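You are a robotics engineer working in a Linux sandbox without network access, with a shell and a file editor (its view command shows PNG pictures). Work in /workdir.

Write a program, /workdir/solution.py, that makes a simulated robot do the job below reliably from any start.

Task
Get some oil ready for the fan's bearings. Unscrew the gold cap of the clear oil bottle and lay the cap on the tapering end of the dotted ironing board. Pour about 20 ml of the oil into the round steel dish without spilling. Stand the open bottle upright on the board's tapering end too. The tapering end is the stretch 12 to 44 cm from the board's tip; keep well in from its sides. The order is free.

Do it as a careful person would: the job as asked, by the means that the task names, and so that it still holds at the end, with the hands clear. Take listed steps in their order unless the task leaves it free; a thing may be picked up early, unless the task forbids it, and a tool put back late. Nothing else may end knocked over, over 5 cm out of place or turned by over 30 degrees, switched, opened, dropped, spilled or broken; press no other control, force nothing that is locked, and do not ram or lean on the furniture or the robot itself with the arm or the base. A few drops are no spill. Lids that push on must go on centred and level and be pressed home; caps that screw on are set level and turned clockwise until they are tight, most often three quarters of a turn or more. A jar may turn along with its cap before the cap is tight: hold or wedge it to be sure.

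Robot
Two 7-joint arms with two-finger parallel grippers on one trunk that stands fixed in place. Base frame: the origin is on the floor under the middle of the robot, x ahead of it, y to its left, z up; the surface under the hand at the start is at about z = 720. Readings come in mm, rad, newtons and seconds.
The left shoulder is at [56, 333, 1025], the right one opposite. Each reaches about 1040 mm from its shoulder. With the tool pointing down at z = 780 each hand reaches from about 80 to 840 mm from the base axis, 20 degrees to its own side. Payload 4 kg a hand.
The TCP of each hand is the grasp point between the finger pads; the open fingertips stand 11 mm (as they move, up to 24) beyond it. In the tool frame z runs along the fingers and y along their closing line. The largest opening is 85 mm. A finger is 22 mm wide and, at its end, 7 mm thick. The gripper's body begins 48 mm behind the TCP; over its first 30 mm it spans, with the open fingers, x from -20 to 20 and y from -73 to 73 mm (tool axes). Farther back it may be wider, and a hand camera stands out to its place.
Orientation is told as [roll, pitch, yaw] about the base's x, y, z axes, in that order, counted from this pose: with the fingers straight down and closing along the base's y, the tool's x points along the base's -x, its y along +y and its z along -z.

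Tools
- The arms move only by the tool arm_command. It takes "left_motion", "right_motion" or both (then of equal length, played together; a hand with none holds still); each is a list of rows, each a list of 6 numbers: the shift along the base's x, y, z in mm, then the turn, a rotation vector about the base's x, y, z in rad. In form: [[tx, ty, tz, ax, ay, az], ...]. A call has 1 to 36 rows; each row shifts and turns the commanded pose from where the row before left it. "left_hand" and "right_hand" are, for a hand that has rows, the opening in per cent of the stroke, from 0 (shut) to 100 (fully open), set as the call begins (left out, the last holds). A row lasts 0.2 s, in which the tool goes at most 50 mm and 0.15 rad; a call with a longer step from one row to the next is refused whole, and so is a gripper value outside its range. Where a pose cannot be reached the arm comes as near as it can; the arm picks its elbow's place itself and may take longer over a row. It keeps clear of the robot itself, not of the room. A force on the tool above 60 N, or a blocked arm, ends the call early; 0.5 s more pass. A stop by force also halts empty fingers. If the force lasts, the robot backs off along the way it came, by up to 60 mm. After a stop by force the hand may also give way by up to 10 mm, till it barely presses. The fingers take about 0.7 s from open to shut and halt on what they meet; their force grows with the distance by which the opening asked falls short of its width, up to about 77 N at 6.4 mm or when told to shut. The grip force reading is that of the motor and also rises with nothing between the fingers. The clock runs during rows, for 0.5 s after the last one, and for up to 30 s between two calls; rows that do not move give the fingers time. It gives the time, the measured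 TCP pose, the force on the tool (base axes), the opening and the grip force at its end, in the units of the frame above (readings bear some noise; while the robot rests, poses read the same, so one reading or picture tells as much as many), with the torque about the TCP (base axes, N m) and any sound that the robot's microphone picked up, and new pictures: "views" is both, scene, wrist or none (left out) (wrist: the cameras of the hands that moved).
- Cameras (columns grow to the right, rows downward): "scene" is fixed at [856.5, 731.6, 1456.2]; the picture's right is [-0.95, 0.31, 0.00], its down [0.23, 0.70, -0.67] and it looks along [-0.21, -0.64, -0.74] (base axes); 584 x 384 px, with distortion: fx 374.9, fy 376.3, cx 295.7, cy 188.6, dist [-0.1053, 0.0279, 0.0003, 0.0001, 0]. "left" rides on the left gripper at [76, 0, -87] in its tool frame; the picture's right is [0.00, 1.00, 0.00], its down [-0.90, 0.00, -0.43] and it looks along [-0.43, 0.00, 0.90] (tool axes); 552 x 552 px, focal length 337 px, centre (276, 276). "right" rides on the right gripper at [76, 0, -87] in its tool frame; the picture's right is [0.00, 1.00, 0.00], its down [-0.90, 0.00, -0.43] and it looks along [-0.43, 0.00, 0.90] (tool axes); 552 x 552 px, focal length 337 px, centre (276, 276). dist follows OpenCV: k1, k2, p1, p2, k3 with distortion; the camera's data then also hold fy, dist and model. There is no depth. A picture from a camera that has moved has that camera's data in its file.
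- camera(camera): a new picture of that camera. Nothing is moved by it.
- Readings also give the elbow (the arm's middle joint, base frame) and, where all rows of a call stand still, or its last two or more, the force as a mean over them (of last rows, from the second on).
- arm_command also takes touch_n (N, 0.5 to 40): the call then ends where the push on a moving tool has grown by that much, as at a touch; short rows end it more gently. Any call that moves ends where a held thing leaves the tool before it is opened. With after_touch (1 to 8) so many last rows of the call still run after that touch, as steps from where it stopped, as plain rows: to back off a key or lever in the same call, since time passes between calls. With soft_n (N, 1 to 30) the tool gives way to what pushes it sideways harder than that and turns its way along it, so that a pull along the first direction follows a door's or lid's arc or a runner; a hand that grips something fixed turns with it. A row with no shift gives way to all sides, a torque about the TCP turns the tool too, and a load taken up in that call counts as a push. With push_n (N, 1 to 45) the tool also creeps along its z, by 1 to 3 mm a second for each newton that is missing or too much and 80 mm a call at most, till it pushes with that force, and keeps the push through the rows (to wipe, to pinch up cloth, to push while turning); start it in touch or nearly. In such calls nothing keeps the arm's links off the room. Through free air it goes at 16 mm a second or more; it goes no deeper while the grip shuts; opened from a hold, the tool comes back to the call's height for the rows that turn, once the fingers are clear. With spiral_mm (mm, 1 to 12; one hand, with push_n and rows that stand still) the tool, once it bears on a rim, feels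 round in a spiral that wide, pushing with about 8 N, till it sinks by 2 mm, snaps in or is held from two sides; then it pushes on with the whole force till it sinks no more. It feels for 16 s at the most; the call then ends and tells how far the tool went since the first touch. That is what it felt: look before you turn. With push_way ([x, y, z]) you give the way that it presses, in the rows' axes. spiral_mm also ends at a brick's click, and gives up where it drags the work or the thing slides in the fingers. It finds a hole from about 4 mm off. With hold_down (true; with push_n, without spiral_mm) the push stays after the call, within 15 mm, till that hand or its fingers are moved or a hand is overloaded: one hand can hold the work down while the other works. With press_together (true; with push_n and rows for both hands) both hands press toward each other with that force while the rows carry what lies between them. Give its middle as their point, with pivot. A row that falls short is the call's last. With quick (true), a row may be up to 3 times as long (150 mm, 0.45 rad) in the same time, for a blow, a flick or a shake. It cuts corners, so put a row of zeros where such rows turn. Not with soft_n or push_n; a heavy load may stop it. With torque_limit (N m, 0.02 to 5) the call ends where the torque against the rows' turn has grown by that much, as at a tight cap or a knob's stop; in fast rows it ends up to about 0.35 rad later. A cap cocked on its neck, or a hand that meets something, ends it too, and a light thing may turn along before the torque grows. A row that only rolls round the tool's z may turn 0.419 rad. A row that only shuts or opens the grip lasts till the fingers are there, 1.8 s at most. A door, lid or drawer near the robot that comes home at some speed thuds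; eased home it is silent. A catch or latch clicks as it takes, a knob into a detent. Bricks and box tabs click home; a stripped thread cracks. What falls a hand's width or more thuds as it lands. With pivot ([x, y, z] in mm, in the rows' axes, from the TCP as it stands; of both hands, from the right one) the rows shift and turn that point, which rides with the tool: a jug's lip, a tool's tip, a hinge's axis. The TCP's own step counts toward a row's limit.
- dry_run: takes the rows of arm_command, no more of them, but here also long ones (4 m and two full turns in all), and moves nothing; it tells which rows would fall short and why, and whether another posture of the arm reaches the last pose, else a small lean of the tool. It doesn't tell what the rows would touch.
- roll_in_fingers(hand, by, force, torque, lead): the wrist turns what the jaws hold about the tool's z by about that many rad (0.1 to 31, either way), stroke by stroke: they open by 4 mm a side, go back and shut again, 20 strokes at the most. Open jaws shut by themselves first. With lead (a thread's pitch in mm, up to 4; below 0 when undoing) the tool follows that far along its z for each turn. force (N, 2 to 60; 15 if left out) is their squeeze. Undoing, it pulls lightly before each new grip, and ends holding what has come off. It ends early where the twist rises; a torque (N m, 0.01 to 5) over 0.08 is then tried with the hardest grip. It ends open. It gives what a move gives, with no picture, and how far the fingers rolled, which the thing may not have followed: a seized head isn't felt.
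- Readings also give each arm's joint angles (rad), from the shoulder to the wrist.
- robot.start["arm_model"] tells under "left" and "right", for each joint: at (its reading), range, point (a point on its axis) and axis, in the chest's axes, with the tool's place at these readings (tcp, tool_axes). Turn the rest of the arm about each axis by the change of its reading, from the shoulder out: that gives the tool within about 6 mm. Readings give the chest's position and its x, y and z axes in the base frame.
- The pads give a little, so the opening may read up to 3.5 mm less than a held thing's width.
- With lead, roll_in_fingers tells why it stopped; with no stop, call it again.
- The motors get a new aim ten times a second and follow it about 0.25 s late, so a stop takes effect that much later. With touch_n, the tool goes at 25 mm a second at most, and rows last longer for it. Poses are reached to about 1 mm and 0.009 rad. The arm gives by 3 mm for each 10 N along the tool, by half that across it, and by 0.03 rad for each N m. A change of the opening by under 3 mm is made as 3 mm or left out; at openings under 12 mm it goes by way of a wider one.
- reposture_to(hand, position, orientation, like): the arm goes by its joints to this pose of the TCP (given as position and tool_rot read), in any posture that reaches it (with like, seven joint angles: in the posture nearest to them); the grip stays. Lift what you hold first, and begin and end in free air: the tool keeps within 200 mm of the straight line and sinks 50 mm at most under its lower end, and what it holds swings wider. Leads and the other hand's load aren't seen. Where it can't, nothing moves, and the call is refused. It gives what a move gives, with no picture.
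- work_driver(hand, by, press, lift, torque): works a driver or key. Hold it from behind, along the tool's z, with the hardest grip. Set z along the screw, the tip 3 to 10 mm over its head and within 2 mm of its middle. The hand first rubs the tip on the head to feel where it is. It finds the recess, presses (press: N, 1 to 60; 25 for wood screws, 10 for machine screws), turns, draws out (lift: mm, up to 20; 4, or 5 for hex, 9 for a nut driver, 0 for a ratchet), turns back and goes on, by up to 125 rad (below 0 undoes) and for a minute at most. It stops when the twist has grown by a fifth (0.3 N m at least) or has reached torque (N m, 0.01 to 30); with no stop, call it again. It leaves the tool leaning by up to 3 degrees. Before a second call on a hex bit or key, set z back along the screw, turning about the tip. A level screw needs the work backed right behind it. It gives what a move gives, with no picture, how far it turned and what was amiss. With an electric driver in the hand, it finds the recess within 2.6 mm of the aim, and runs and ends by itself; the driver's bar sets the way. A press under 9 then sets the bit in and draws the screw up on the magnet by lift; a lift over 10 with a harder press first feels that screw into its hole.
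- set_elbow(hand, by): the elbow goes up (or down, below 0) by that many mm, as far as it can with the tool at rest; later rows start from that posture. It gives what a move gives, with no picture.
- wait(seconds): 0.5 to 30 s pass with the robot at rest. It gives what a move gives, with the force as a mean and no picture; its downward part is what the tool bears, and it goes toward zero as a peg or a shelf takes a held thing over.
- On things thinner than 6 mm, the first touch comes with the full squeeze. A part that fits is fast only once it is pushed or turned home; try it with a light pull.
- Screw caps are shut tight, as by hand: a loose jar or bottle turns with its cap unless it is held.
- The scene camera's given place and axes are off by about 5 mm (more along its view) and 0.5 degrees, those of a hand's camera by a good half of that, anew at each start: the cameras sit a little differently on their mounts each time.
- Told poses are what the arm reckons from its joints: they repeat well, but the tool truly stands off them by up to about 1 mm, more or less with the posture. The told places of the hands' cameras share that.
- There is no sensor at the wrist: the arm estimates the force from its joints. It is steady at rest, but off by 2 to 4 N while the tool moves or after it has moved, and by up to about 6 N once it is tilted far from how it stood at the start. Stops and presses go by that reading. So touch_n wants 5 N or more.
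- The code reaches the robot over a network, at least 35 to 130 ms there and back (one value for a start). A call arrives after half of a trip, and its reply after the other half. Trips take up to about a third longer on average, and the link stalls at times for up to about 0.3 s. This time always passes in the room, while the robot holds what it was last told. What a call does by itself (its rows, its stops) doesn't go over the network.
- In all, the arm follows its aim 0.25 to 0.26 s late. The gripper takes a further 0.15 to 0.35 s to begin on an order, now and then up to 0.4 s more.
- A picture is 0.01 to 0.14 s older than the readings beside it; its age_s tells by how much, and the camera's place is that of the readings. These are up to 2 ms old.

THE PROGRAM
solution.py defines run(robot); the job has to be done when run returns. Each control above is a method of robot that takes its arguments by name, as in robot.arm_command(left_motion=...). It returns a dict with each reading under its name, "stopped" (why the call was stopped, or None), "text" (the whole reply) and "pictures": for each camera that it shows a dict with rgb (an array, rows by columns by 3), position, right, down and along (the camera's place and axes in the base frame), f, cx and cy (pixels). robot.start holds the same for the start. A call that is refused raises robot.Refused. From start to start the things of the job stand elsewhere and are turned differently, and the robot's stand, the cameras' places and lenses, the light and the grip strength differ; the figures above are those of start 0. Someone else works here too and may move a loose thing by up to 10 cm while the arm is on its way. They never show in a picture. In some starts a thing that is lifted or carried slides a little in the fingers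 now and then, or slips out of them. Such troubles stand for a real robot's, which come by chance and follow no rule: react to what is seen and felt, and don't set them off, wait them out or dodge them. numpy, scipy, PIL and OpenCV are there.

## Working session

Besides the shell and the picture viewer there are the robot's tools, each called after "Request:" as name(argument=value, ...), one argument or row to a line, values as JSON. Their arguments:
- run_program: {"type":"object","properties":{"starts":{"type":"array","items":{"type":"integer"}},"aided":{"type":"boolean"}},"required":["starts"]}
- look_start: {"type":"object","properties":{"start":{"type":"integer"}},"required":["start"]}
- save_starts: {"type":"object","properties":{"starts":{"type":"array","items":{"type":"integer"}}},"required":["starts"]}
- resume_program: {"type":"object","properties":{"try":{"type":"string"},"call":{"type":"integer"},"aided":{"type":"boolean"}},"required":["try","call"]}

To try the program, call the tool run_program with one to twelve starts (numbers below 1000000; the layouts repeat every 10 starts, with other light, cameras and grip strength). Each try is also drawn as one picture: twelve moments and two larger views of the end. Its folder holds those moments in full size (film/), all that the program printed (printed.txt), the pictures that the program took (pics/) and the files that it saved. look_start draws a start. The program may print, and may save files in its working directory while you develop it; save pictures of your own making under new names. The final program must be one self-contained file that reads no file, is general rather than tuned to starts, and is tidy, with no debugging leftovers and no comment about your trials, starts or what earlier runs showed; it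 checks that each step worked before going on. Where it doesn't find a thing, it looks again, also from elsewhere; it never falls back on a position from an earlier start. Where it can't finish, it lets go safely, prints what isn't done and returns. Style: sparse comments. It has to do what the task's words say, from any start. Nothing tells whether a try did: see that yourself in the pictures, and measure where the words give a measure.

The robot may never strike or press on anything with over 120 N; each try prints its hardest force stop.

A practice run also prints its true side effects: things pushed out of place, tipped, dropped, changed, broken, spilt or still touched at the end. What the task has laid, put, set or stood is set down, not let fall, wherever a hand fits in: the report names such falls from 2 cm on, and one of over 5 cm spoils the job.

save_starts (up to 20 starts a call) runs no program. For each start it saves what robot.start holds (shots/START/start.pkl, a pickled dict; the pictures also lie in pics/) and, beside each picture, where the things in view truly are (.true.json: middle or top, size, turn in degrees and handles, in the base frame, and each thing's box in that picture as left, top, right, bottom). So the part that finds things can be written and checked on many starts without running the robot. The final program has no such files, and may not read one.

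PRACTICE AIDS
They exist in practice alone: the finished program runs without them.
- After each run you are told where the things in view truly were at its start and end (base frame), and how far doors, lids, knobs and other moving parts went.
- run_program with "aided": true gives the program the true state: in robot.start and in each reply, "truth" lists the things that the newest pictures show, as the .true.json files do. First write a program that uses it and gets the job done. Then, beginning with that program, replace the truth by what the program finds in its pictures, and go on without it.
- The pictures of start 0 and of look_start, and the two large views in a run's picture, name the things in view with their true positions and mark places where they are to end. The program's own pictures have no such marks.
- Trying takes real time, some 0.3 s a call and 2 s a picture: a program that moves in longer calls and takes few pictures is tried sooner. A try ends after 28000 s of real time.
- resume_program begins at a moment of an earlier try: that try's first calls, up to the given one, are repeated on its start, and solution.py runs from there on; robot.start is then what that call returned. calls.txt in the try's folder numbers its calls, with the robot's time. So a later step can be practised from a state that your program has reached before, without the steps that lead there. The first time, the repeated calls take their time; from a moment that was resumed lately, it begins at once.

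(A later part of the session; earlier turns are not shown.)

Request:
run_program(
  starts=[40,42,43,45,46,48,49,52],
  aided=true,
)

```text
start 40: the program ran to its end; ended at 239 s after 130 calls; force stops 0; side effects: none; picture: runs/019_start40/film.png
truly, at the start (base frame, mm): oil bottle middle [932.0, 9.0, 786.0], turned 148.0 degrees; ironing board nose top [845.0, 290.0, 720.0], turned -90.0 degrees; steel parts dish middle [908.0, 239.0, 733.0], turned -128.0 degrees; speed dial middle [313.0, 486.0, 861.0], turned to 0.0 degrees (shut 0.0, open 135.0); tilt neck middle [271.0, 517.0, 996.0], turned to 25.0 degrees (shut 0.0, open 25.0); fan motor middle [303.0, 541.0, 1073.0], turned to -0.0 degrees (shut -42.0, open 42.0); motor cover middle [247.0, 499.0, 1106.0], turned -53.0 degrees; fan cord middle [357.0, 542.0, 749.0]; fan column middle [284.0, 525.0, 772.0], slid to -0.0 (shut -100.0, open 150.0); rim ring clip middle [644.0, -416.0, 727.0], turned to 80.0 degrees (shut 0.0, open 80.0); small oil cup middle [520.0, -450.0, 734.0], turned -90.0 degrees; cross-head screwdriver middle [782.0, 321.0, 733.0], turned 76.0 degrees; pink rag middle [769.0, 26.0, 722.0], its own corners [[694.0, 15.0, 720.0], [745.0, -42.0, 721.0], [835.0, 40.0, 720.0], [801.0, 91.0, 720.0]], 100% lying open; fan plug middle [308.0, 613.0, 761.0], turned -160.0 degrees
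truly, at the end (base frame, mm): oil bottle middle [858.0, 356.0, 786.0], turned 167.0 degrees; ironing board nose top [845.0, 290.0, 720.0], turned -90.0 degrees; steel parts dish middle [908.0, 239.0, 733.0], turned -128.0 degrees; cross-head screwdriver middle [782.0, 321.0, 733.0], turned 76.0 degrees; oil bottle cap middle [810.0, 176.0, 732.0], turned 36.0 degrees; cover screw middle [847.0, 133.0, 723.0], turned -80.0 degrees; cover screw middle [853.0, 122.0, 723.0], turned -73.0 degrees; grease tin lid middle [790.0, 95.0, 737.0], turned -90.0 degrees; cover screw middle [856.0, 111.0, 723.0], turned -65.0 degrees; grease tin middle [790.0, 95.0, 730.0], turned -90.0 degrees; fan propeller middle [889.0, -311.0, 756.0], turned -40.0 degrees; front guard middle [888.0, -295.0, 756.0], turned -90.0 degrees; rim ring middle [885.0, -290.0, 727.0], turned -90.0 degrees; pink rag middle [769.0, 26.0, 722.0], its own corners [[694.0, 15.0, 720.0], [745.0, -42.0, 721.0], [835.0, 40.0, 720.0], [801.0, 91.0, 720.0]], 100% lying open
truly, parts that move: speed dial turns from 0 (shut) to 135 (open) degrees: 0 at the start, 0 to 0 on the way, 0 at the end; tilt neck turns from 0 (shut) to 25 (open) degrees: 25 at the start, 25 to 25 on the way, 25 at the end; fan motor turns from -42 (shut) to 42 (open) degrees: -0 at the start, -0 to -0 on the way, -0 at the end; fan column slides from -100 (shut) to 150 (open) mm: -0 at the start, -0 to -0 on the way, -0 at the end; rim ring clip turns from 0 (shut) to 80 (open) degrees: 80 at the start, 80 to 80 on the way, 80 at the end; door bolt slides from 0 (shut) to 34 (open) mm: 0 at the start, 0 to 0 on the way, 0 at the end
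178.6 SLID [-36.6   0.4   6.4] -8.0 sw-0.9
219.9 SLID [-1.6 -0.1 -4.4] -2.8 sw-0.9
232.3 poured [96.7 96.8] 32.8 18.7 sw-0.9

start 42: the program ran to its end; ended at 227 s after 121 calls; force stops 0; side effects: none; picture: runs/019_start42/film.png
truly, at the start (base frame, mm): oil bottle middle [1003.0, 49.0, 786.0], turned 160.0 degrees; ironing board nose top [845.0, 240.0, 720.0], turned -90.0 degrees; steel parts dish middle [919.0, 191.0, 733.0], turned -22.0 degrees; fan column middle [284.0, 475.0, 772.0], slid to -0.0 (shut -100.0, open 150.0)
truly, at the end (base frame, mm): oil bottle middle [862.0, 305.0, 786.0], turned 168.0 degrees; ironing board nose top [845.0, 240.0, 720.0], turned -90.0 degrees; steel parts dish middle [919.0, 191.0, 733.0], turned -22.0 degrees; cross-head screwdriver middle [782.0, 271.0, 733.0], turned 76.0 degrees; oil bottle cap middle [805.0, 123.0, 732.0], turned 38.0 degrees; cover screw middle [847.0, 83.0, 723.0], turned -80.0 degrees; cover screw middle [853.0, 72.0, 723.0], turned -73.0 degrees; grease tin lid middle [790.0, 45.0, 737.0], turned -90.0 degrees; grease tin middle [790.0, 45.0, 730.0], turned -90.0 degrees; cover screw middle [856.0, 61.0, 723.0], turned -65.0 degrees; rim ring clip middle [644.0, -466.0, 727.0], turned to 80.0 degrees (shut 0.0, open 80.0); small oil cup middle [520.0, -500.0, 734.0], turned -90.0 degrees; fan propeller middle [889.0, -361.0, 756.0], turned -40.0 degrees; pink rag middle [769.0, -24.0, 722.0], its own corners [[694.0, -35.0, 720.0], [745.0, -92.0, 721.0], [835.0, -10.0, 720.0], [801.0, 41.0, 720.0]], 100% lying open; front guard middle [888.0, -345.0, 756.0], turned -90.0 degrees; rim ring middle [885.0, -340.0, 727.0], turned -90.0 degrees
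truly, parts that move: fan column slides from -100 (shut) to 150 (open) mm: -0 at the start, -0 to -0 on the way, -0 at the end; rim ring clip turns from 0 (shut) to 80 (open) degrees: 80 at the start, 80 to 80 on the way, 80 at the end; door bolt slides from 0 (shut) to 34 (open) mm: 0 at the start, 0 to 0 on the way, 0 at the end
219.9 poured [96.7 96.8] 32.8 19.6 sw-0.9

start 43: the program ran to its end; ended at 226 s after 119 calls; force stops 0; side effects: none; picture: runs/019_start43/film.png
truly, at the start (base frame, mm): oil bottle middle [682.0, 112.0, 786.0], turned 139.0 degrees; ironing board nose top [845.0, 240.0, 720.0], turned -90.0 degrees; steel parts dish middle [932.0, 220.0, 733.0], turned 115.0 degrees; fan motor middle [303.0, 491.0, 1073.0], turned to -0.0 degrees (shut -42.0, open 42.0); oil bottle cap middle [682.0, 112.0, 844.0], turned 139.0 degrees; tilt neck middle [271.0, 467.0, 996.0], turned to 25.0 degrees (shut 0.0, open 25.0); motor cover middle [247.0, 449.0, 1106.0], turned -53.0 degrees; speed dial middle [313.0, 436.0, 861.0], turned to 0.0 degrees (shut 0.0, open 135.0); motor shaft middle [225.0, 432.0, 1119.0], turned to -0.0 degrees (shut 0.0, open 360.0); pink rag middle [769.0, -24.0, 722.0], its own corners [[694.0, -35.0, 720.0], [745.0, -92.0, 721.0], [835.0, -10.0, 720.0], [801.0, 41.0, 720.0]], 100% lying open; grease tin lid middle [790.0, 45.0, 737.0], turned -90.0 degrees; grease tin middle [790.0, 45.0, 730.0], turned -90.0 degrees; fan cord middle [357.0, 492.0, 749.0]; fan column middle [284.0, 475.0, 772.0], slid to -0.0 (shut -100.0, open 150.0); cross-head screwdriver middle [782.0, 271.0, 733.0], turned 76.0 degrees
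truly, at the end (base frame, mm): oil bottle middle [858.0, 308.0, 786.0], turned 132.0 degrees; ironing board nose top [845.0, 240.0, 720.0], turned -90.0 degrees; steel parts dish middle [932.0, 220.0, 733.0], turned 115.0 degrees; cross-head screwdriver middle [782.0, 271.0, 733.0], turned 76.0 degrees; oil bottle cap middle [809.0, 120.0, 732.0], turned 3.0 degrees; cover screw middle [847.0, 83.0, 723.0], turned -80.0 degrees; cover screw middle [853.0, 72.0, 723.0], turned -73.0 degrees; grease tin lid middle [790.0, 45.0, 737.0], turned -90.0 degrees; grease tin middle [790.0, 45.0, 730.0], turned -90.0 degrees; cover screw middle [856.0, 61.0, 723.0], turned -65.0 degrees; small oil cup middle [520.0, -500.0, 734.0], turned -90.0 degrees; fan propeller middle [889.0, -361.0, 756.0], turned -40.0 degrees; pink rag middle [769.0, -24.0, 722.0], its own corners [[694.0, -35.0, 720.0], [745.0, -92.0, 721.0], [835.0, -10.0, 720.0], [801.0, 41.0, 720.0]], 100% lying open; front guard middle [888.0, -345.0, 756.0], turned -90.0 degrees; rim ring middle [885.0, -340.0, 727.0], turned -90.0 degrees
truly, parts that move: fan motor turns from -42 (shut) to 42 (open) degrees: -0 at the start, -0 to -0 on the way, -0 at the end; tilt neck turns from 0 (shut) to 25 (open) degrees: 25 at the start, 25 to 25 on the way, 25 at the end; speed dial turns from 0 (shut) to 135 (open) degrees: 0 at the start, 0 to 0 on the way, 0 at the end; motor shaft turns from 0 (shut) to 360 (open) degrees: -0 at the start, -0 to -0 on the way, -0 at the end; fan column slides from -100 (shut) to 150 (open) mm: -0 at the start, -0 to -0 on the way, -0 at the end; rim ring clip turns from 0 (shut) to 80 (open) degrees: 80 at the start, 80 to 80 on the way, 80 at the end; door bolt slides from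 0 (shut) to 34 (open) mm: 0 at the start, 0 to 0 on the way, 0 at the end
219.7 poured [96.5 96.5] 33.6 18.7 sw-1.1

start 45: the program ran to its end; ended at 223 s after 123 calls; force stops 0; side effects: none; picture: runs/019_start45/film.png
truly, at the start (base frame, mm): oil bottle middle [1001.0, 44.0, 786.0], turned -96.0 degrees; ironing board nose top [845.0, 240.0, 720.0], turned -90.0 degrees; steel parts dish middle [909.0, 286.0, 733.0], turned -18.0 degrees; fan motor middle [303.0, 491.0, 1073.0], turned to -0.0 degrees (shut -42.0, open 42.0); tilt neck middle [271.0, 467.0, 996.0], turned to 25.0 degrees (shut 0.0, open 25.0); speed dial middle [313.0, 436.0, 861.0], turned to 0.0 degrees (shut 0.0, open 135.0); fan cord middle [357.0, 492.0, 749.0]; fan column middle [284.0, 475.0, 772.0], slid to -0.0 (shut -100.0, open 150.0); cross-head screwdriver middle [782.0, 271.0, 733.0], turned 76.0 degrees
truly, at the end (base frame, mm): oil bottle middle [855.0, 177.0, 786.0], turned -87.0 degrees; ironing board nose top [845.0, 240.0, 720.0], turned -90.0 degrees; steel parts dish middle [909.0, 286.0, 733.0], turned -18.0 degrees; cross-head screwdriver middle [782.0, 271.0, 733.0], turned 76.0 degrees; oil bottle cap middle [805.0, 117.0, 732.0], turned 160.0 degrees; grease tin lid middle [790.0, 45.0, 737.0], turned -90.0 degrees; cover screw middle [847.0, 83.0, 723.0], turned -80.0 degrees; grease tin middle [790.0, 45.0, 730.0], turned -90.0 degrees; cover screw middle [853.0, 72.0, 723.0], turned -73.0 degrees; cover screw middle [856.0, 61.0, 723.0], turned -65.0 degrees; pink rag middle [769.0, -24.0, 722.0], its own corners [[694.0, -35.0, 720.0], [745.0, -92.0, 721.0], [835.0, -10.0, 720.0], [801.0, 41.0, 720.0]], 100% lying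 open; small oil cup middle [520.0, -500.0, 734.0], turned -90.0 degrees; fan propeller middle [889.0, -361.0, 756.0], turned -40.0 degrees; front guard middle [888.0, -345.0, 756.0], turned -90.0 degrees; rim ring middle [885.0, -340.0, 727.0], turned -90.0 degrees
truly, parts that move: fan motor turns from -42 (shut) to 42 (open) degrees: -0 at the start, -0 to -0 on the way, -0 at the end; tilt neck turns from 0 (shut) to 25 (open) degrees: 25 at the start, 25 to 25 on the way, 25 at the end; speed dial turns from 0 (shut) to 135 (open) degrees: 0 at the start, 0 to 0 on the way, 0 at the end; fan column slides from -100 (shut) to 150 (open) mm: -0 at the start, -0 to -0 on the way, -0 at the end; rim ring clip turns from 0 (shut) to 80 (open) degrees: 80 at the start, 80 to 80 on the way, 80 at the end; door bolt slides from 0 (shut) to 34 (open) mm: 0 at the start, 0 to 0 on the way, 0 at the end
 40.2 approach 80 [1006.1   43.3  720. ] [997.3  46.4 720. ] sw-1.0
216.9 poured [97.2 97.5] 31.0 21.2 sw-0.9

start 46: the program ran to its end; ended at 217 s after 121 calls; force stops 0; side effects: none; picture: runs/019_start46/film.png
truly, at the start (base frame, mm): oil bottle middle [873.0, 1.0, 786.0], turned -17.0 degrees; ironing board nose top [845.0, 240.0, 720.0], turned -90.0 degrees; steel parts dish middle [935.0, 146.0, 733.0], turned 113.0 degrees; speed dial middle [313.0, 436.0, 861.0], turned to 0.0 degrees (shut 0.0, open 135.0); tilt neck middle [271.0, 467.0, 996.0], turned to 25.0 degrees (shut 0.0, open 25.0); fan motor middle [303.0, 491.0, 1073.0], turned to -0.0 degrees (shut -42.0, open 42.0); pink rag middle [769.0, -24.0, 722.0], its own corners [[694.0, -35.0, 720.0], [745.0, -92.0, 721.0], [835.0, -10.0, 720.0], [801.0, 41.0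, 720.0]], 100% lying open; oil bottle cap middle [873.0, 1.0, 844.0], turned -17.0 degrees; cross-head screwdriver middle [782.0, 271.0, 733.0], turned 76.0 degrees; grease tin lid middle [790.0, 45.0, 737.0], turned -90.0 degrees; fan cord middle [357.0, 492.0, 749.0]; grease tin middle [790.0, 45.0, 730.0], turned -90.0 degrees; fan column middle [284.0, 475.0, 772.0], slid to -0.0 (shut -100.0, open 150.0)
truly, at the end (base frame, mm): oil bottle middle [854.0, 239.0, 786.0], turned 7.0 degrees; ironing board nose top [845.0, 240.0, 720.0], turned -90.0 degrees; steel parts dish middle [935.0, 146.0, 733.0], turned 113.0 degrees; cross-head screwdriver middle [782.0, 271.0, 733.0], turned 76.0 degrees; oil bottle cap middle [806.0, 119.0, 732.0], turned -124.0 degrees; cover screw middle [847.0, 83.0, 723.0], turned -80.0 degrees; grease tin lid middle [790.0, 45.0, 737.0], turned -90.0 degrees; cover screw middle [853.0, 72.0, 723.0], turned -73.0 degrees; grease tin middle [790.0, 45.0, 730.0], turned -90.0 degrees; cover screw middle [856.0, 61.0, 723.0], turned -65.0 degrees; pink rag middle [769.0, -24.0, 722.0], its own corners [[694.0, -35.0, 720.0], [745.0, -92.0, 721.0], [835.0, -10.0, 720.0], [801.0, 41.0, 720.0]], 100% lying open; small oil cup middle [520.0, -500.0, 734.0], turned -90.0 degrees; fan propeller middle [889.0, -361.0, 756.0], turned -40.0 degrees; front guard middle [888.0, -345.0, 756.0], turned -90.0 degrees; rim ring middle [885.0, -340.0, 727.0], turned -90.0 degrees
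truly, parts that move: speed dial turns from 0 (shut) to 135 (open) degrees: 0 at the start, 0 to 0 on the way, 0 at the end; tilt neck turns from 0 (shut) to 25 (open) degrees: 25 at the start, 25 to 25 on the way, 25 at the end; fan motor turns from -42 (shut) to 42 (open) degrees: -0 at the start, -0 to -0 on the way, -0 at the end; fan column slides from -100 (shut) to 150 (open) mm: -0 at the start, -0 to -0 on the way, -0 at the end; rim ring clip turns from 0 (shut) to 80 (open) degrees: 80 at the start, 80 to 80 on the way, 80 at the end; door bolt slides from 0 (shut) to 34 (open) mm: 0 at the start, 0 to 0 on the way, 0 at the end
128.4 SLID [-3.2 -0.1 -3.7] -2.7 sw-0.9
210.1 poured [96.6 96.8] 33.0 20.7 sw-0.9

start 48: the program ran to its end; ended at 216 s after 121 calls; force stops 0; side effects: none; picture: runs/019_start48/film.png
truly, at the start (base frame, mm): oil bottle middle [699.0, 40.0, 786.0], turned 131.0 degrees; ironing board nose top [845.0, 190.0, 720.0], turned -90.0 degrees; steel parts dish middle [951.0, 87.0, 733.0], turned 28.0 degrees; speed dial middle [313.0, 386.0, 861.0], turned to 0.0 degrees (shut 0.0, open 135.0); oil bottle cap middle [699.0, 40.0, 844.0], turned 131.0 degrees; small oil cup middle [520.0, -550.0, 734.0], turned -90.0 degrees; fan cord middle [357.0, 443.0, 748.0]; rim ring clip middle [644.0, -516.0, 727.0], turned to 80.0 degrees (shut 0.0, open 80.0); fan column middle [283.0, 425.0, 772.0], slid to -0.5 (shut -100.0, open 150.0); cross-head screwdriver middle [782.0, 221.0, 733.0], turned 76.0 degrees; fan plug middle [309.0, 515.0, 760.0], turned -160.0 degrees; grease brush middle [484.0, -650.0, 724.0], turned -90.0 degrees; guard nut middle [570.0, -690.0, 728.0], turned -90.0 degrees
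truly, at the end (base frame, mm): oil bottle middle [855.0, 188.0, 786.0], turned 127.0 degrees; ironing board nose top [845.0, 190.0, 720.0], turned -90.0 degrees; steel parts dish middle [951.0, 87.0, 733.0], turned 28.0 degrees; cross-head screwdriver middle [782.0, 221.0, 733.0], turned 76.0 degrees; oil bottle cap middle [809.0, 71.0, 732.0], turned 1.0 degrees; cover screw middle [847.0, 33.0, 723.0], turned -80.0 degrees; grease tin lid middle [790.0, -5.0, 737.0], turned -90.0 degrees; cover screw middle [853.0, 22.0, 723.0], turned -73.0 degrees; grease tin middle [790.0, -5.0, 730.0], turned -90.0 degrees; cover screw middle [856.0, 11.0, 723.0], turned -65.0 degrees; pink rag middle [769.0, -74.0, 722.0], its own corners [[694.0, -85.0, 720.0], [745.0, -142.0, 721.0], [835.0, -60.0, 720.0], [801.0, -9.0, 720.0]], 100% lying open; rim ring clip middle [644.0, -516.0, 727.0], turned to 80.0 degrees (shut 0.0, open 80.0); fan propeller middle [889.0, -411.0, 756.0], turned -40.0 degrees; small oil cup middle [520.0, -550.0, 734.0], turned -90.0 degrees; front guard middle [888.0, -395.0, 756.0], turned -90.0 degrees; rim ring middle [885.0, -390.0, 727.0], turned -90.0 degrees
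truly, parts that move: speed dial turns from 0 (shut) to 135 (open) degrees: 0 at the start, 0 to 0 on the way, 0 at the end; rim ring clip turns from 0 (shut) to 80 (open) degrees: 80 at the start, 80 to 80 on the way, 80 at the end; fan column slides from -100 (shut) to 150 (open) mm: -0.5 at the start, -0.5 to -0.5 on the way, -0.5 at the end; door bolt slides from 0 (shut) to 34 (open) mm: 0 at the start, 0 to 0 on the way, 0 at the end
209.8 poured [96.6 96.8] 33.1 21.8 sw-1.0

start 49: the program ran to its end; ended at 275 s after 156 calls; force stops 0; side effects: none; picture: runs/019_start49/film.png
truly, at the start (base frame, mm): oil bottle middle [919.0, 6.0, 786.0], turned -13.0 degrees; ironing board nose top [845.0, 240.0, 720.0], turned -90.0 degrees; steel parts dish middle [938.0, 161.0, 733.0], turned -138.0 degrees; speed dial middle [313.0, 436.0, 861.0], turned to 0.0 degrees (shut 0.0, open 135.0); tilt neck middle [271.0, 467.0, 996.0], turned to 25.0 degrees (shut 0.0, open 25.0); fan motor middle [303.0, 491.0, 1073.0], turned to -0.0 degrees (shut -42.0, open 42.0); motor cover middle [247.0, 449.0, 1106.0], turned -53.0 degrees; swing knob middle [353.0, 528.0, 1118.0], slid to 0.0 (shut 0.0, open 9.0); motor shaft middle [225.0, 432.0, 1119.0], turned to -0.0 degrees (shut 0.0, open 360.0); fan cord middle [357.0, 492.0, 749.0]; fan column middle [284.0, 475.0, 772.0], slid to -0.0 (shut -100.0, open 150.0); cross-head screwdriver middle [782.0, 271.0, 733.0], turned 76.0 degrees; fan plug middle [308.0, 563.0, 761.0], turned -160.0 degrees
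truly, at the end (base frame, mm): oil bottle middle [858.0, 254.0, 786.0], turned 10.0 degrees; ironing board nose top [845.0, 240.0, 720.0], turned -90.0 degrees; steel parts dish middle [938.0, 161.0, 733.0], turned -138.0 degrees; cross-head screwdriver middle [782.0, 271.0, 733.0], turned 76.0 degrees; oil bottle cap middle [809.0, 120.0, 732.0], turned -122.0 degrees; cover screw middle [847.0, 83.0, 723.0], turned -80.0 degrees; grease tin lid middle [790.0, 45.0, 737.0], turned -90.0 degrees; cover screw middle [853.0, 72.0, 723.0], turned -73.0 degrees; grease tin middle [790.0, 45.0, 730.0], turned -90.0 degrees; cover screw middle [856.0, 61.0, 723.0], turned -65.0 degrees; rim ring clip middle [644.0, -466.0, 727.0], turned to 80.0 degrees (shut 0.0, open 80.0); pink rag middle [769.0, -24.0, 722.0], its own corners [[694.0, -35.0, 720.0], [745.0, -92.0, 721.0], [835.0, -10.0, 720.0], [801.0, 41.0, 720.0]], 100% lying open; fan propeller middle [889.0, -361.0, 756.0], turned -40.0 degrees; front guard middle [888.0, -345.0, 756.0], turned -90.0 degrees; rim ring middle [885.0, -340.0, 727.0], turned -90.0 degrees
truly, parts that move: speed dial turns from 0 (shut) to 135 (open) degrees: 0 at the start, 0 to 0 on the way, 0 at the end; tilt neck turns from 0 (shut) to 25 (open) degrees: 25 at the start, 25 to 25 on the way, 25 at the end; fan motor turns from -42 (shut) to 42 (open) degrees: -0 at the start, -0 to -0 on the way, -0 at the end; swing knob slides from 0 (shut) to 9 (open) mm: 0 at the start, 0 to 0 on the way, 0 at the end; motor shaft turns from 0 (shut) to 360 (open) degrees: -0 at the start, -0 to -0 on the way, -0 at the end; fan column slides from -100 (shut) to 150 (open) mm: -0 at the start, -0 to -0 on the way, -0 at the end; rim ring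 clip turns from 0 (shut) to 80 (open) degrees: 80 at the start, 80 to 80 on the way, 80 at the end; door bolt slides from 0 (shut) to 34 (open) mm: 0 at the start, 0 to 0 on the way, 0 at the end
 52.9 SLID [-2.4  0.5 -2.7] -0.1 sw-0.9
 55.3 SLID [-3.6  0.6 -5. ] -0.5 sw-0.9
166.3 SLID [-3.9 -1.8 -2.1] -2.5 sw-0.9
211.4 SLID [-3.6  0.1 -7.3] -3.9 sw-0.9
223.6 poured [96.6 96.7] 33.1 16.5 sw-0.9
231.3 SLID [-1.4  0.6 -1.9] -1.0 sw-0.9
268.0 poured [97.6 97.6] 33.1 23.0 sw-0.9

start 52: the program ran to its end; ended at 234 s after 127 calls; force stops 0; side effects: none; picture: runs/019_start52/film.png
truly, at the start (base frame, mm): oil bottle middle [1003.0, 49.0, 786.0], turned 160.0 degrees; ironing board nose top [845.0, 240.0, 720.0], turned -90.0 degrees; steel parts dish middle [919.0, 191.0, 733.0], turned -22.0 degrees; fan motor middle [303.0, 491.0, 1073.0], turned to -0.0 degrees (shut -42.0, open 42.0); tilt neck middle [271.0, 467.0, 996.0], turned to 25.0 degrees (shut 0.0, open 25.0); speed dial middle [313.0, 436.0, 861.0], turned to 0.0 degrees (shut 0.0, open 135.0); fan cord middle [357.0, 492.0, 749.0]; fan column middle [284.0, 475.0, 772.0], slid to -0.0 (shut -100.0, open 150.0); small oil cup middle [520.0, -500.0, 734.0], turned -90.0 degrees; pink rag middle [769.0, -24.0, 722.0], its own corners [[694.0, -35.0, 720.0], [745.0, -92.0, 721.0], [835.0, -10.0, 720.0], [801.0, 41.0, 720.0]], 100% lying open; rim ring clip middle [644.0, -466.0, 727.0], turned to 80.0 degrees (shut 0.0, open 80.0); cross-head screwdriver middle [782.0, 271.0, 733.0], turned 76.0 degrees; grease tin lid middle [790.0, 45.0, 737.0], turned -90.0 degrees; grease tin middle [790.0, 45.0, 730.0], turned -90.0 degrees
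truly, at the end (base frame, mm): oil bottle middle [855.0, 306.0, 786.0], turned 170.0 degrees; ironing board nose top [845.0, 240.0, 720.0], turned -90.0 degrees; steel parts dish middle [919.0, 191.0, 733.0], turned -22.0 degrees; cross-head screwdriver middle [782.0, 271.0, 733.0], turned 76.0 degrees; oil bottle cap middle [804.0, 120.0, 732.0], turned 56.0 degrees; cover screw middle [847.0, 83.0, 723.0], turned -80.0 degrees; cover screw middle [853.0, 72.0, 723.0], turned -73.0 degrees; grease tin lid middle [790.0, 45.0, 737.0], turned -90.0 degrees; grease tin middle [790.0, 45.0, 730.0], turned -90.0 degrees; cover screw middle [856.0, 61.0, 723.0], turned -65.0 degrees; small oil cup middle [520.0, -500.0, 734.0], turned -90.0 degrees; fan propeller middle [889.0, -361.0, 756.0], turned -40.0 degrees; pink rag middle [769.0, -24.0, 722.0], its own corners [[694.0, -35.0, 720.0], [745.0, -92.0, 721.0], [835.0, -10.0, 720.0], [801.0, 41.0, 720.0]], 100% lying open; front guard middle [888.0, -345.0, 756.0], turned -90.0 degrees; rim ring middle [885.0, -340.0, 727.0], turned -90.0 degrees
truly, parts that move: fan motor turns from -42 (shut) to 42 (open) degrees: -0 at the start, -0 to -0 on the way, -0 at the end; tilt neck turns from 0 (shut) to 25 (open) degrees: 25 at the start, 25 to 25 on the way, 25 at the end; speed dial turns from 0 (shut) to 135 (open) degrees: 0 at the start, 0 to 0 on the way, 0 at the end; fan column slides from -100 (shut) to 150 (open) mm: -0 at the start, -0 to -0 on the way, -0 at the end; rim ring clip turns from 0 (shut) to 80 (open) degrees: 80 at the start, 80 to 80 on the way, 80 at the end; door bolt slides from 0 (shut) to 34 (open) mm: 0 at the start, 0 to 0 on the way, 0 at the end
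 54.1 SLID [-8.9  0.7  1.9] 0.4 sw-0.9
227.5 poured [96.7 97.1] 32.6 22.1 sw-0.9
```

```bash
cd /workdir; ls; wc -l src/*; cat dev/build.sh; cat src/a_base.py src/b_view.py
```

```text
__pycache__
dev
pics
runs
shots
solution.py
src
start0
   65 src/a_base.py
  179 src/b_view.py
  124 src/c_board.py
  130 src/d_arm.py
   15 src/e_pour.py
  613 src/f_job.py
 1126 total
#!/bin/bash
cd /workdir
if [ "$1" = final ]; then cat src/[a-z]_*.py | grep -v '#DBG' > solution.py; else cat src/[a-z]_*.py dev/dbg.py > solution.py; fi
python -m py_compile solution.py && wc -l solution.py
"""Open the oil bottle, pour 20 ml into the steel dish, and leave cap and bottle on the board's tapering end.

The left hand carries and pours the bottle; the right hand unscrews and lays the cap.
Lengths are in mm, in the base frame unless a name says otherwise.
"""
import cv2
import numpy as np
from scipy import ndimage
from scipy.optimize import least_squares
from scipy.spatial.transform import Rotation

rad = np.radians
UP = np.array([0.0, 0.0, 1.0])
TOOL_DOWN = np.diag([-1.0, 1.0, -1.0])

BOARD_Z = 720.0
DOT_PITCH, DOT_R = 30.0, 7.0
DISH_R, DISH_FOOT_R, DISH_H = 47.0, 32.0, 25.0
CAP_R, CAP_H = 12.5, 24.0
BOTTLE_R, BOTTLE_H, OIL_R = 19.3, 133.0, 18.6
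CAP_AT, COLLAR_AT = 124.0, 107.3        # heights above the bottle's foot
ML_PER_MM = np.pi * OIL_R ** 2 / 1000


class Trouble(Exception):
    """A step that could not be done."""


def unit(v):
    return np.asarray(v, float) / np.linalg.norm(v)


def turn(axis, angle):
    return cv2.Rodrigues(np.asarray(axis, float) * float(angle))[0]


def rotvec(R):
    return Rotation.from_matrix(R).as_rotvec()


def heading(az):
    return np.array([np.cos(az), np.sin(az), 0.0])


def at_height(p, height):
    return np.array([p[0], p[1], BOARD_Z + height])


def aim(az, dip, roll=0.0):
    """Tool axes for fingers that point toward az, dip below level, camera on top."""
    z = heading(az) * np.cos(dip) - UP * np.sin(dip)
    x = heading(az) * np.sin(dip) + UP * np.cos(dip)
    return turn(z, roll) @ np.column_stack([x, np.cross(z, x), z])


def circle(radius, height=0.0, axis=UP, n=48):
    a = unit(np.cross(axis, [0.0, 1.0, 0.0] if abs(axis[1]) < 0.9 else [1.0, 0.0, 0.0]))
    t = np.linspace(0, 2 * np.pi, n, endpoint=False)[:, None]
    return radius * (np.cos(t) * a + np.sin(t) * np.cross(axis, a)) + height * np.asarray(axis)


def disc(radius):
    return cv2.getStructuringElement(cv2.MORPH_ELLIPSE, (2 * int(radius) + 1,) * 2)


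class View:
    """A picture of a hand camera."""
    FINGER_ROW = 315

    def __init__(self, picture):
        self.rgb = np.asarray(picture["rgb"], np.float32)[..., :3]
        self.position = np.array(picture["position"], float)
        self.axes = np.array([picture["right"], picture["down"], picture["along"]], float)
        self.f = float(picture["f"])
        self.centre = np.array([picture["cx"], picture["cy"]], float) - 0.5
        self.clear = np.zeros(self.rgb.shape[:2], np.float32)
        self.clear[2:self.FINGER_ROW, 2:-2] = 1

    def project(self, points):
        d = (points - self.position) @ self.axes.T
        return self.centre + self.f * d[..., :2] / np.maximum(d[..., 2:], 1.0)

    def ray(self, pixel):
        return np.r_[(pixel - self.centre) / self.f, 1.0] @ self.axes

    def hit(self, pixel, z):
        ray = self.ray(pixel)
        return self.position + ray * (z - self.position[2]) / min(ray[2], -1e-3)

    def sample(self, image, points):
        uv = self.project(points).astype(np.float32)
        return cv2.remap(image, uv[..., 0], uv[..., 1], cv2.INTER_LINEAR)

    def hide(self, points):
        """Leave out what lies behind a held thing."""
        hull = cv2.convexHull(self.project(points).round().astype(np.int32))
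        cv2.fillConvexPoly(self.clear, hull, 0.0)


FAN_OF_WAYS = circle(1.0, n=32)[:, :2]


def fit_outline(view, outline, shape, guess):
    """Fit shape(parameters) so that its picture just fills a convex outline; gives the misfit in mm too."""
    seen = (outline @ FAN_OF_WAYS.T).max(axis=0)

    def residual(x):
        return (view.project(shape(x)) @ FAN_OF_WAYS.T).max(axis=0) - seen
    fit = least_squares(residual, guess, loss="soft_l1", f_scale=0.7)
    depth = (shape(fit.x).mean(axis=0) - view.position) @ view.axes[2]
    return fit.x, np.sqrt(np.mean(fit.fun ** 2)) * abs(depth) / view.f


def outline_of(mask, zoom, corner):
    contours, _ = cv2.findContours(mask, cv2.RETR_EXTERNAL, cv2.CHAIN_APPROX_NONE)
    if not contours:
        return None
    hull = cv2.convexHull(max(contours, key=cv2.contourArea))[:, 0]
    return (hull + 0.5) / zoom - 0.5 + corner


def cap_shape(centre, axis=UP):
    return centre + np.vstack([circle(CAP_R, -CAP_H / 2, axis), circle(CAP_R, CAP_H / 2 - 1, axis),
                               circle(CAP_R - 1, CAP_H / 2, axis)])


def cap_outlines(view):
    """Outline of each compact gold patch, and where a cap of that size would be."""
    hue, sat, value = cv2.split(cv2.cvtColor(view.rgb / 255, cv2.COLOR_RGB2HSV))
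    yellow = view.rgb[..., :2].min(axis=2) - view.rgb[..., 2]
    tinted = (hue > 27) & (hue < 66) & (value > 0.15)
    glare = (view.rgb[..., :2].min(axis=2) > 225) & (yellow > 30)
    for least, shaded, washed in ((0.36, 0.68, 0), (0.36, 0.5, 0), (0.46, 0.58, 0), (0.36, 0.68, 1), (0.48, 0.55, 1)):
        if washed:
            sat, yellow = np.where(glare, 0.7, sat), np.where(glare, 130, yellow)
        labels, _ = ndimage.label(tinted & (sat > least))
        for i, (rows, cols) in enumerate(ndimage.find_objects(labels), 1):
            window = np.s_[max(rows.start - 8, 0):rows.stop + 8, max(cols.start - 8, 0):cols.stop + 8]
            core = labels[window] == i
            if core.sum() < 50 or core.size > 50000 or np.percentile(sat[window][core], 85) < 0.42:
                continue
            strength = yellow[window] / np.median(yellow[window][core])
            gold = np.maximum(strength / 0.55, np.minimum(sat[window] / shaded, strength / 0.18))
            gold *= cv2.dilate(core.astype(np.uint8), disc(3)) * cv2.dilate(tinted[window].astype(np.uint8), disc(1))
            mask = (cv2.resize(gold, None, fx=3, fy=3, interpolation=cv2.INTER_LINEAR) > 1).astype(np.uint8)
            mask = cv2.morphologyEx(mask, cv2.MORPH_OPEN, disc(min(0.08 * np.sqrt(mask.sum()), 20)))
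            outline = outline_of(mask, 3, np.array([window[1].start, window[0].start]))
            if outline is None or outline.min() < 1 or outline.max() > len(view.rgb) - 2:
                continue
            area = cv2.contourArea(outline.astype(np.float32))
            if area > 60 and mask.sum() / 9 > 0.8 * area:
                depth = view.f * np.sqrt(2.2 * CAP_R * CAP_H / area)
                yield outline, view.position + depth * view.ray((outline.min(axis=0) + outline.max(axis=0)) / 2)


def find_cap(view, height, accept):
    """Middle of an upright cap that stands about so high over the board, at a place that accept allows."""
    best = None
    for outline, guess in cap_outlines(view):
        distance = np.linalg.norm(guess - view.position)
        if abs(guess[2] - BOARD_Z - height) > 30 + 0.35 * distance:
            continue
        centre, misfit = fit_outline(view, outline, cap_shape, guess)
        distance = np.linalg.norm(centre - view.position)
        if misfit > 0.35 + distance / 500 or abs(centre[2] - BOARD_Z - height) > 10 + 0.07 * distance:
            continue
        if distance > 200:
            centre = view.hit(view.project(centre), BOARD_Z + height)
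        if accept(centre) and (best is None or misfit < best[0]):
            best = misfit, centre
    return None if best is None else best[1]


def find_loose_cap(view, accept):
    """Middle of a cap that lies on the board, any way up."""
    best = None
    for outline, guess in cap_outlines(view):
        place = view.hit(view.project(guess), BOARD_Z + CAP_R)
        distance = np.linalg.norm(place - view.position)
        if not accept(place) or np.linalg.norm(guess - place) > 15 + 0.25 * distance:
            continue
        for axis in [UP] + [heading(az) for az in rad(np.arange(0, 180, 30))]:
            x, misfit = fit_outline(view, outline, lambda x: cap_shape(at_height(x, CAP_R), axis), place[:2])
            if misfit < 0.8 + distance / 400 and (best is None or misfit < best[0]):
                best = misfit, at_height(x, CAP_H / 2)
    return None if best is None else best[1]


def find_held_cap(view, expected, axis, lean_axis):
    """Middle and axis of the cap on the held bottle, which may lean about lean_axis."""
    fits = [fit_outline(view, outline, lambda x: cap_shape(x[:3], turn(lean_axis, x[3] / 50) @ axis), np.r_[guess, 0.0])
            for outline, guess in cap_outlines(view) if np.linalg.norm(guess - expected) < 70]
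    x, misfit = min(fits, key=lambda fit: fit[1], default=(None, np.inf))
    return (x[:3], turn(lean_axis, x[3] / 50) @ axis) if misfit < 0.35 else None


def collar_shape(centre, axis):
    return centre + np.vstack([circle(12.7, 0.0, axis), circle(10.7, 2.2, axis)])


def find_collar(view, expected, axis=UP, lean_axis=np.zeros(3)):
    """Middle and axis of the gold ring on the open bottle's shoulder, which may lean about lean_axis."""
    depth = (expected - view.position) @ view.axes[2]
    scale = view.f / depth
    u, v = view.project(expected).round().astype(int)
    left, top = max(u - int(22 * scale), 0), max(v - int(30 * scale), 0)
    rgb = view.rgb[top:max(v + int(52 * scale), 0), left:max(u + int(22 * scale), 0)]
    if min(rgb.shape[:2]) < 20:
        return None
    yellow = cv2.morphologyEx(rgb[..., :2].min(axis=2) - rgb[..., 2], cv2.MORPH_TOPHAT, disc(3.2 * scale))
    yellow *= rgb[..., 0] > np.minimum(1.06 * rgb[..., 1], 245)
    fine = cv2.resize(yellow, None, fx=3, fy=3, interpolation=cv2.INTER_LINEAR)
    strong = np.percentile(yellow, 98.3)
    for share in (0.5, 0.4, 0.62, 0.3):
        outline = outline_of((fine > share * strong).astype(np.uint8), 3, np.array([left, top]))
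        if outline is None:
            continue
        guess = view.position + depth * view.ray((outline.min(axis=0) + outline.max(axis=0)) / 2)
        x, misfit = fit_outline(view, outline, lambda x: collar_shape(x[:3], turn(lean_axis, x[3] / 50) @ axis),
                                np.r_[guess, 0.0])
        if misfit < 0.1 + 0.5 / scale and np.linalg.norm(x[:3] - expected) < 55:
            return x[:3], turn(lean_axis, x[3] / 50) @ axis
    return None


def read_level(view, foot, white):
    """Height of the oil in the standing bottle, from the colour step along the far edge of its surface.

    Also gives how clearly that step stands out from any other.
    """
    ahead = np.cross(UP, unit(view.axes[0] * [1, 1, 0]))
    heights = np.arange(-2.0, 75.0, 0.25)
    angles = rad(np.arange(-60, 61, 3))[:, None]
    arc = OIL_R * (np.cos(angles) * ahead + np.sin(angles) * np.cross(UP, ahead))
    rgb = view.sample(view.rgb / white.astype(np.float32), foot + heights[:, None, None] * UP + arc)
    green = (rgb @ np.array([-0.7, 1.08, -0.3])) / np.median(rgb)
    step = -ndimage.gaussian_filter1d(green, 5, axis=0, order=1, mode="nearest") * 12.5
    score = np.clip(step, -0.02, 0.07).mean(axis=1) + np.median(step, axis=1)
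    top = np.argmax(score)
    peak = np.abs(heights - heights[top]) < 3.5
    weight = np.clip(score - 0.6 * score[top], 0, None) * peak
    return heights @ weight / (weight.sum() + 1e-9), score[top] - max(score[~peak].max(), 0.0)
```

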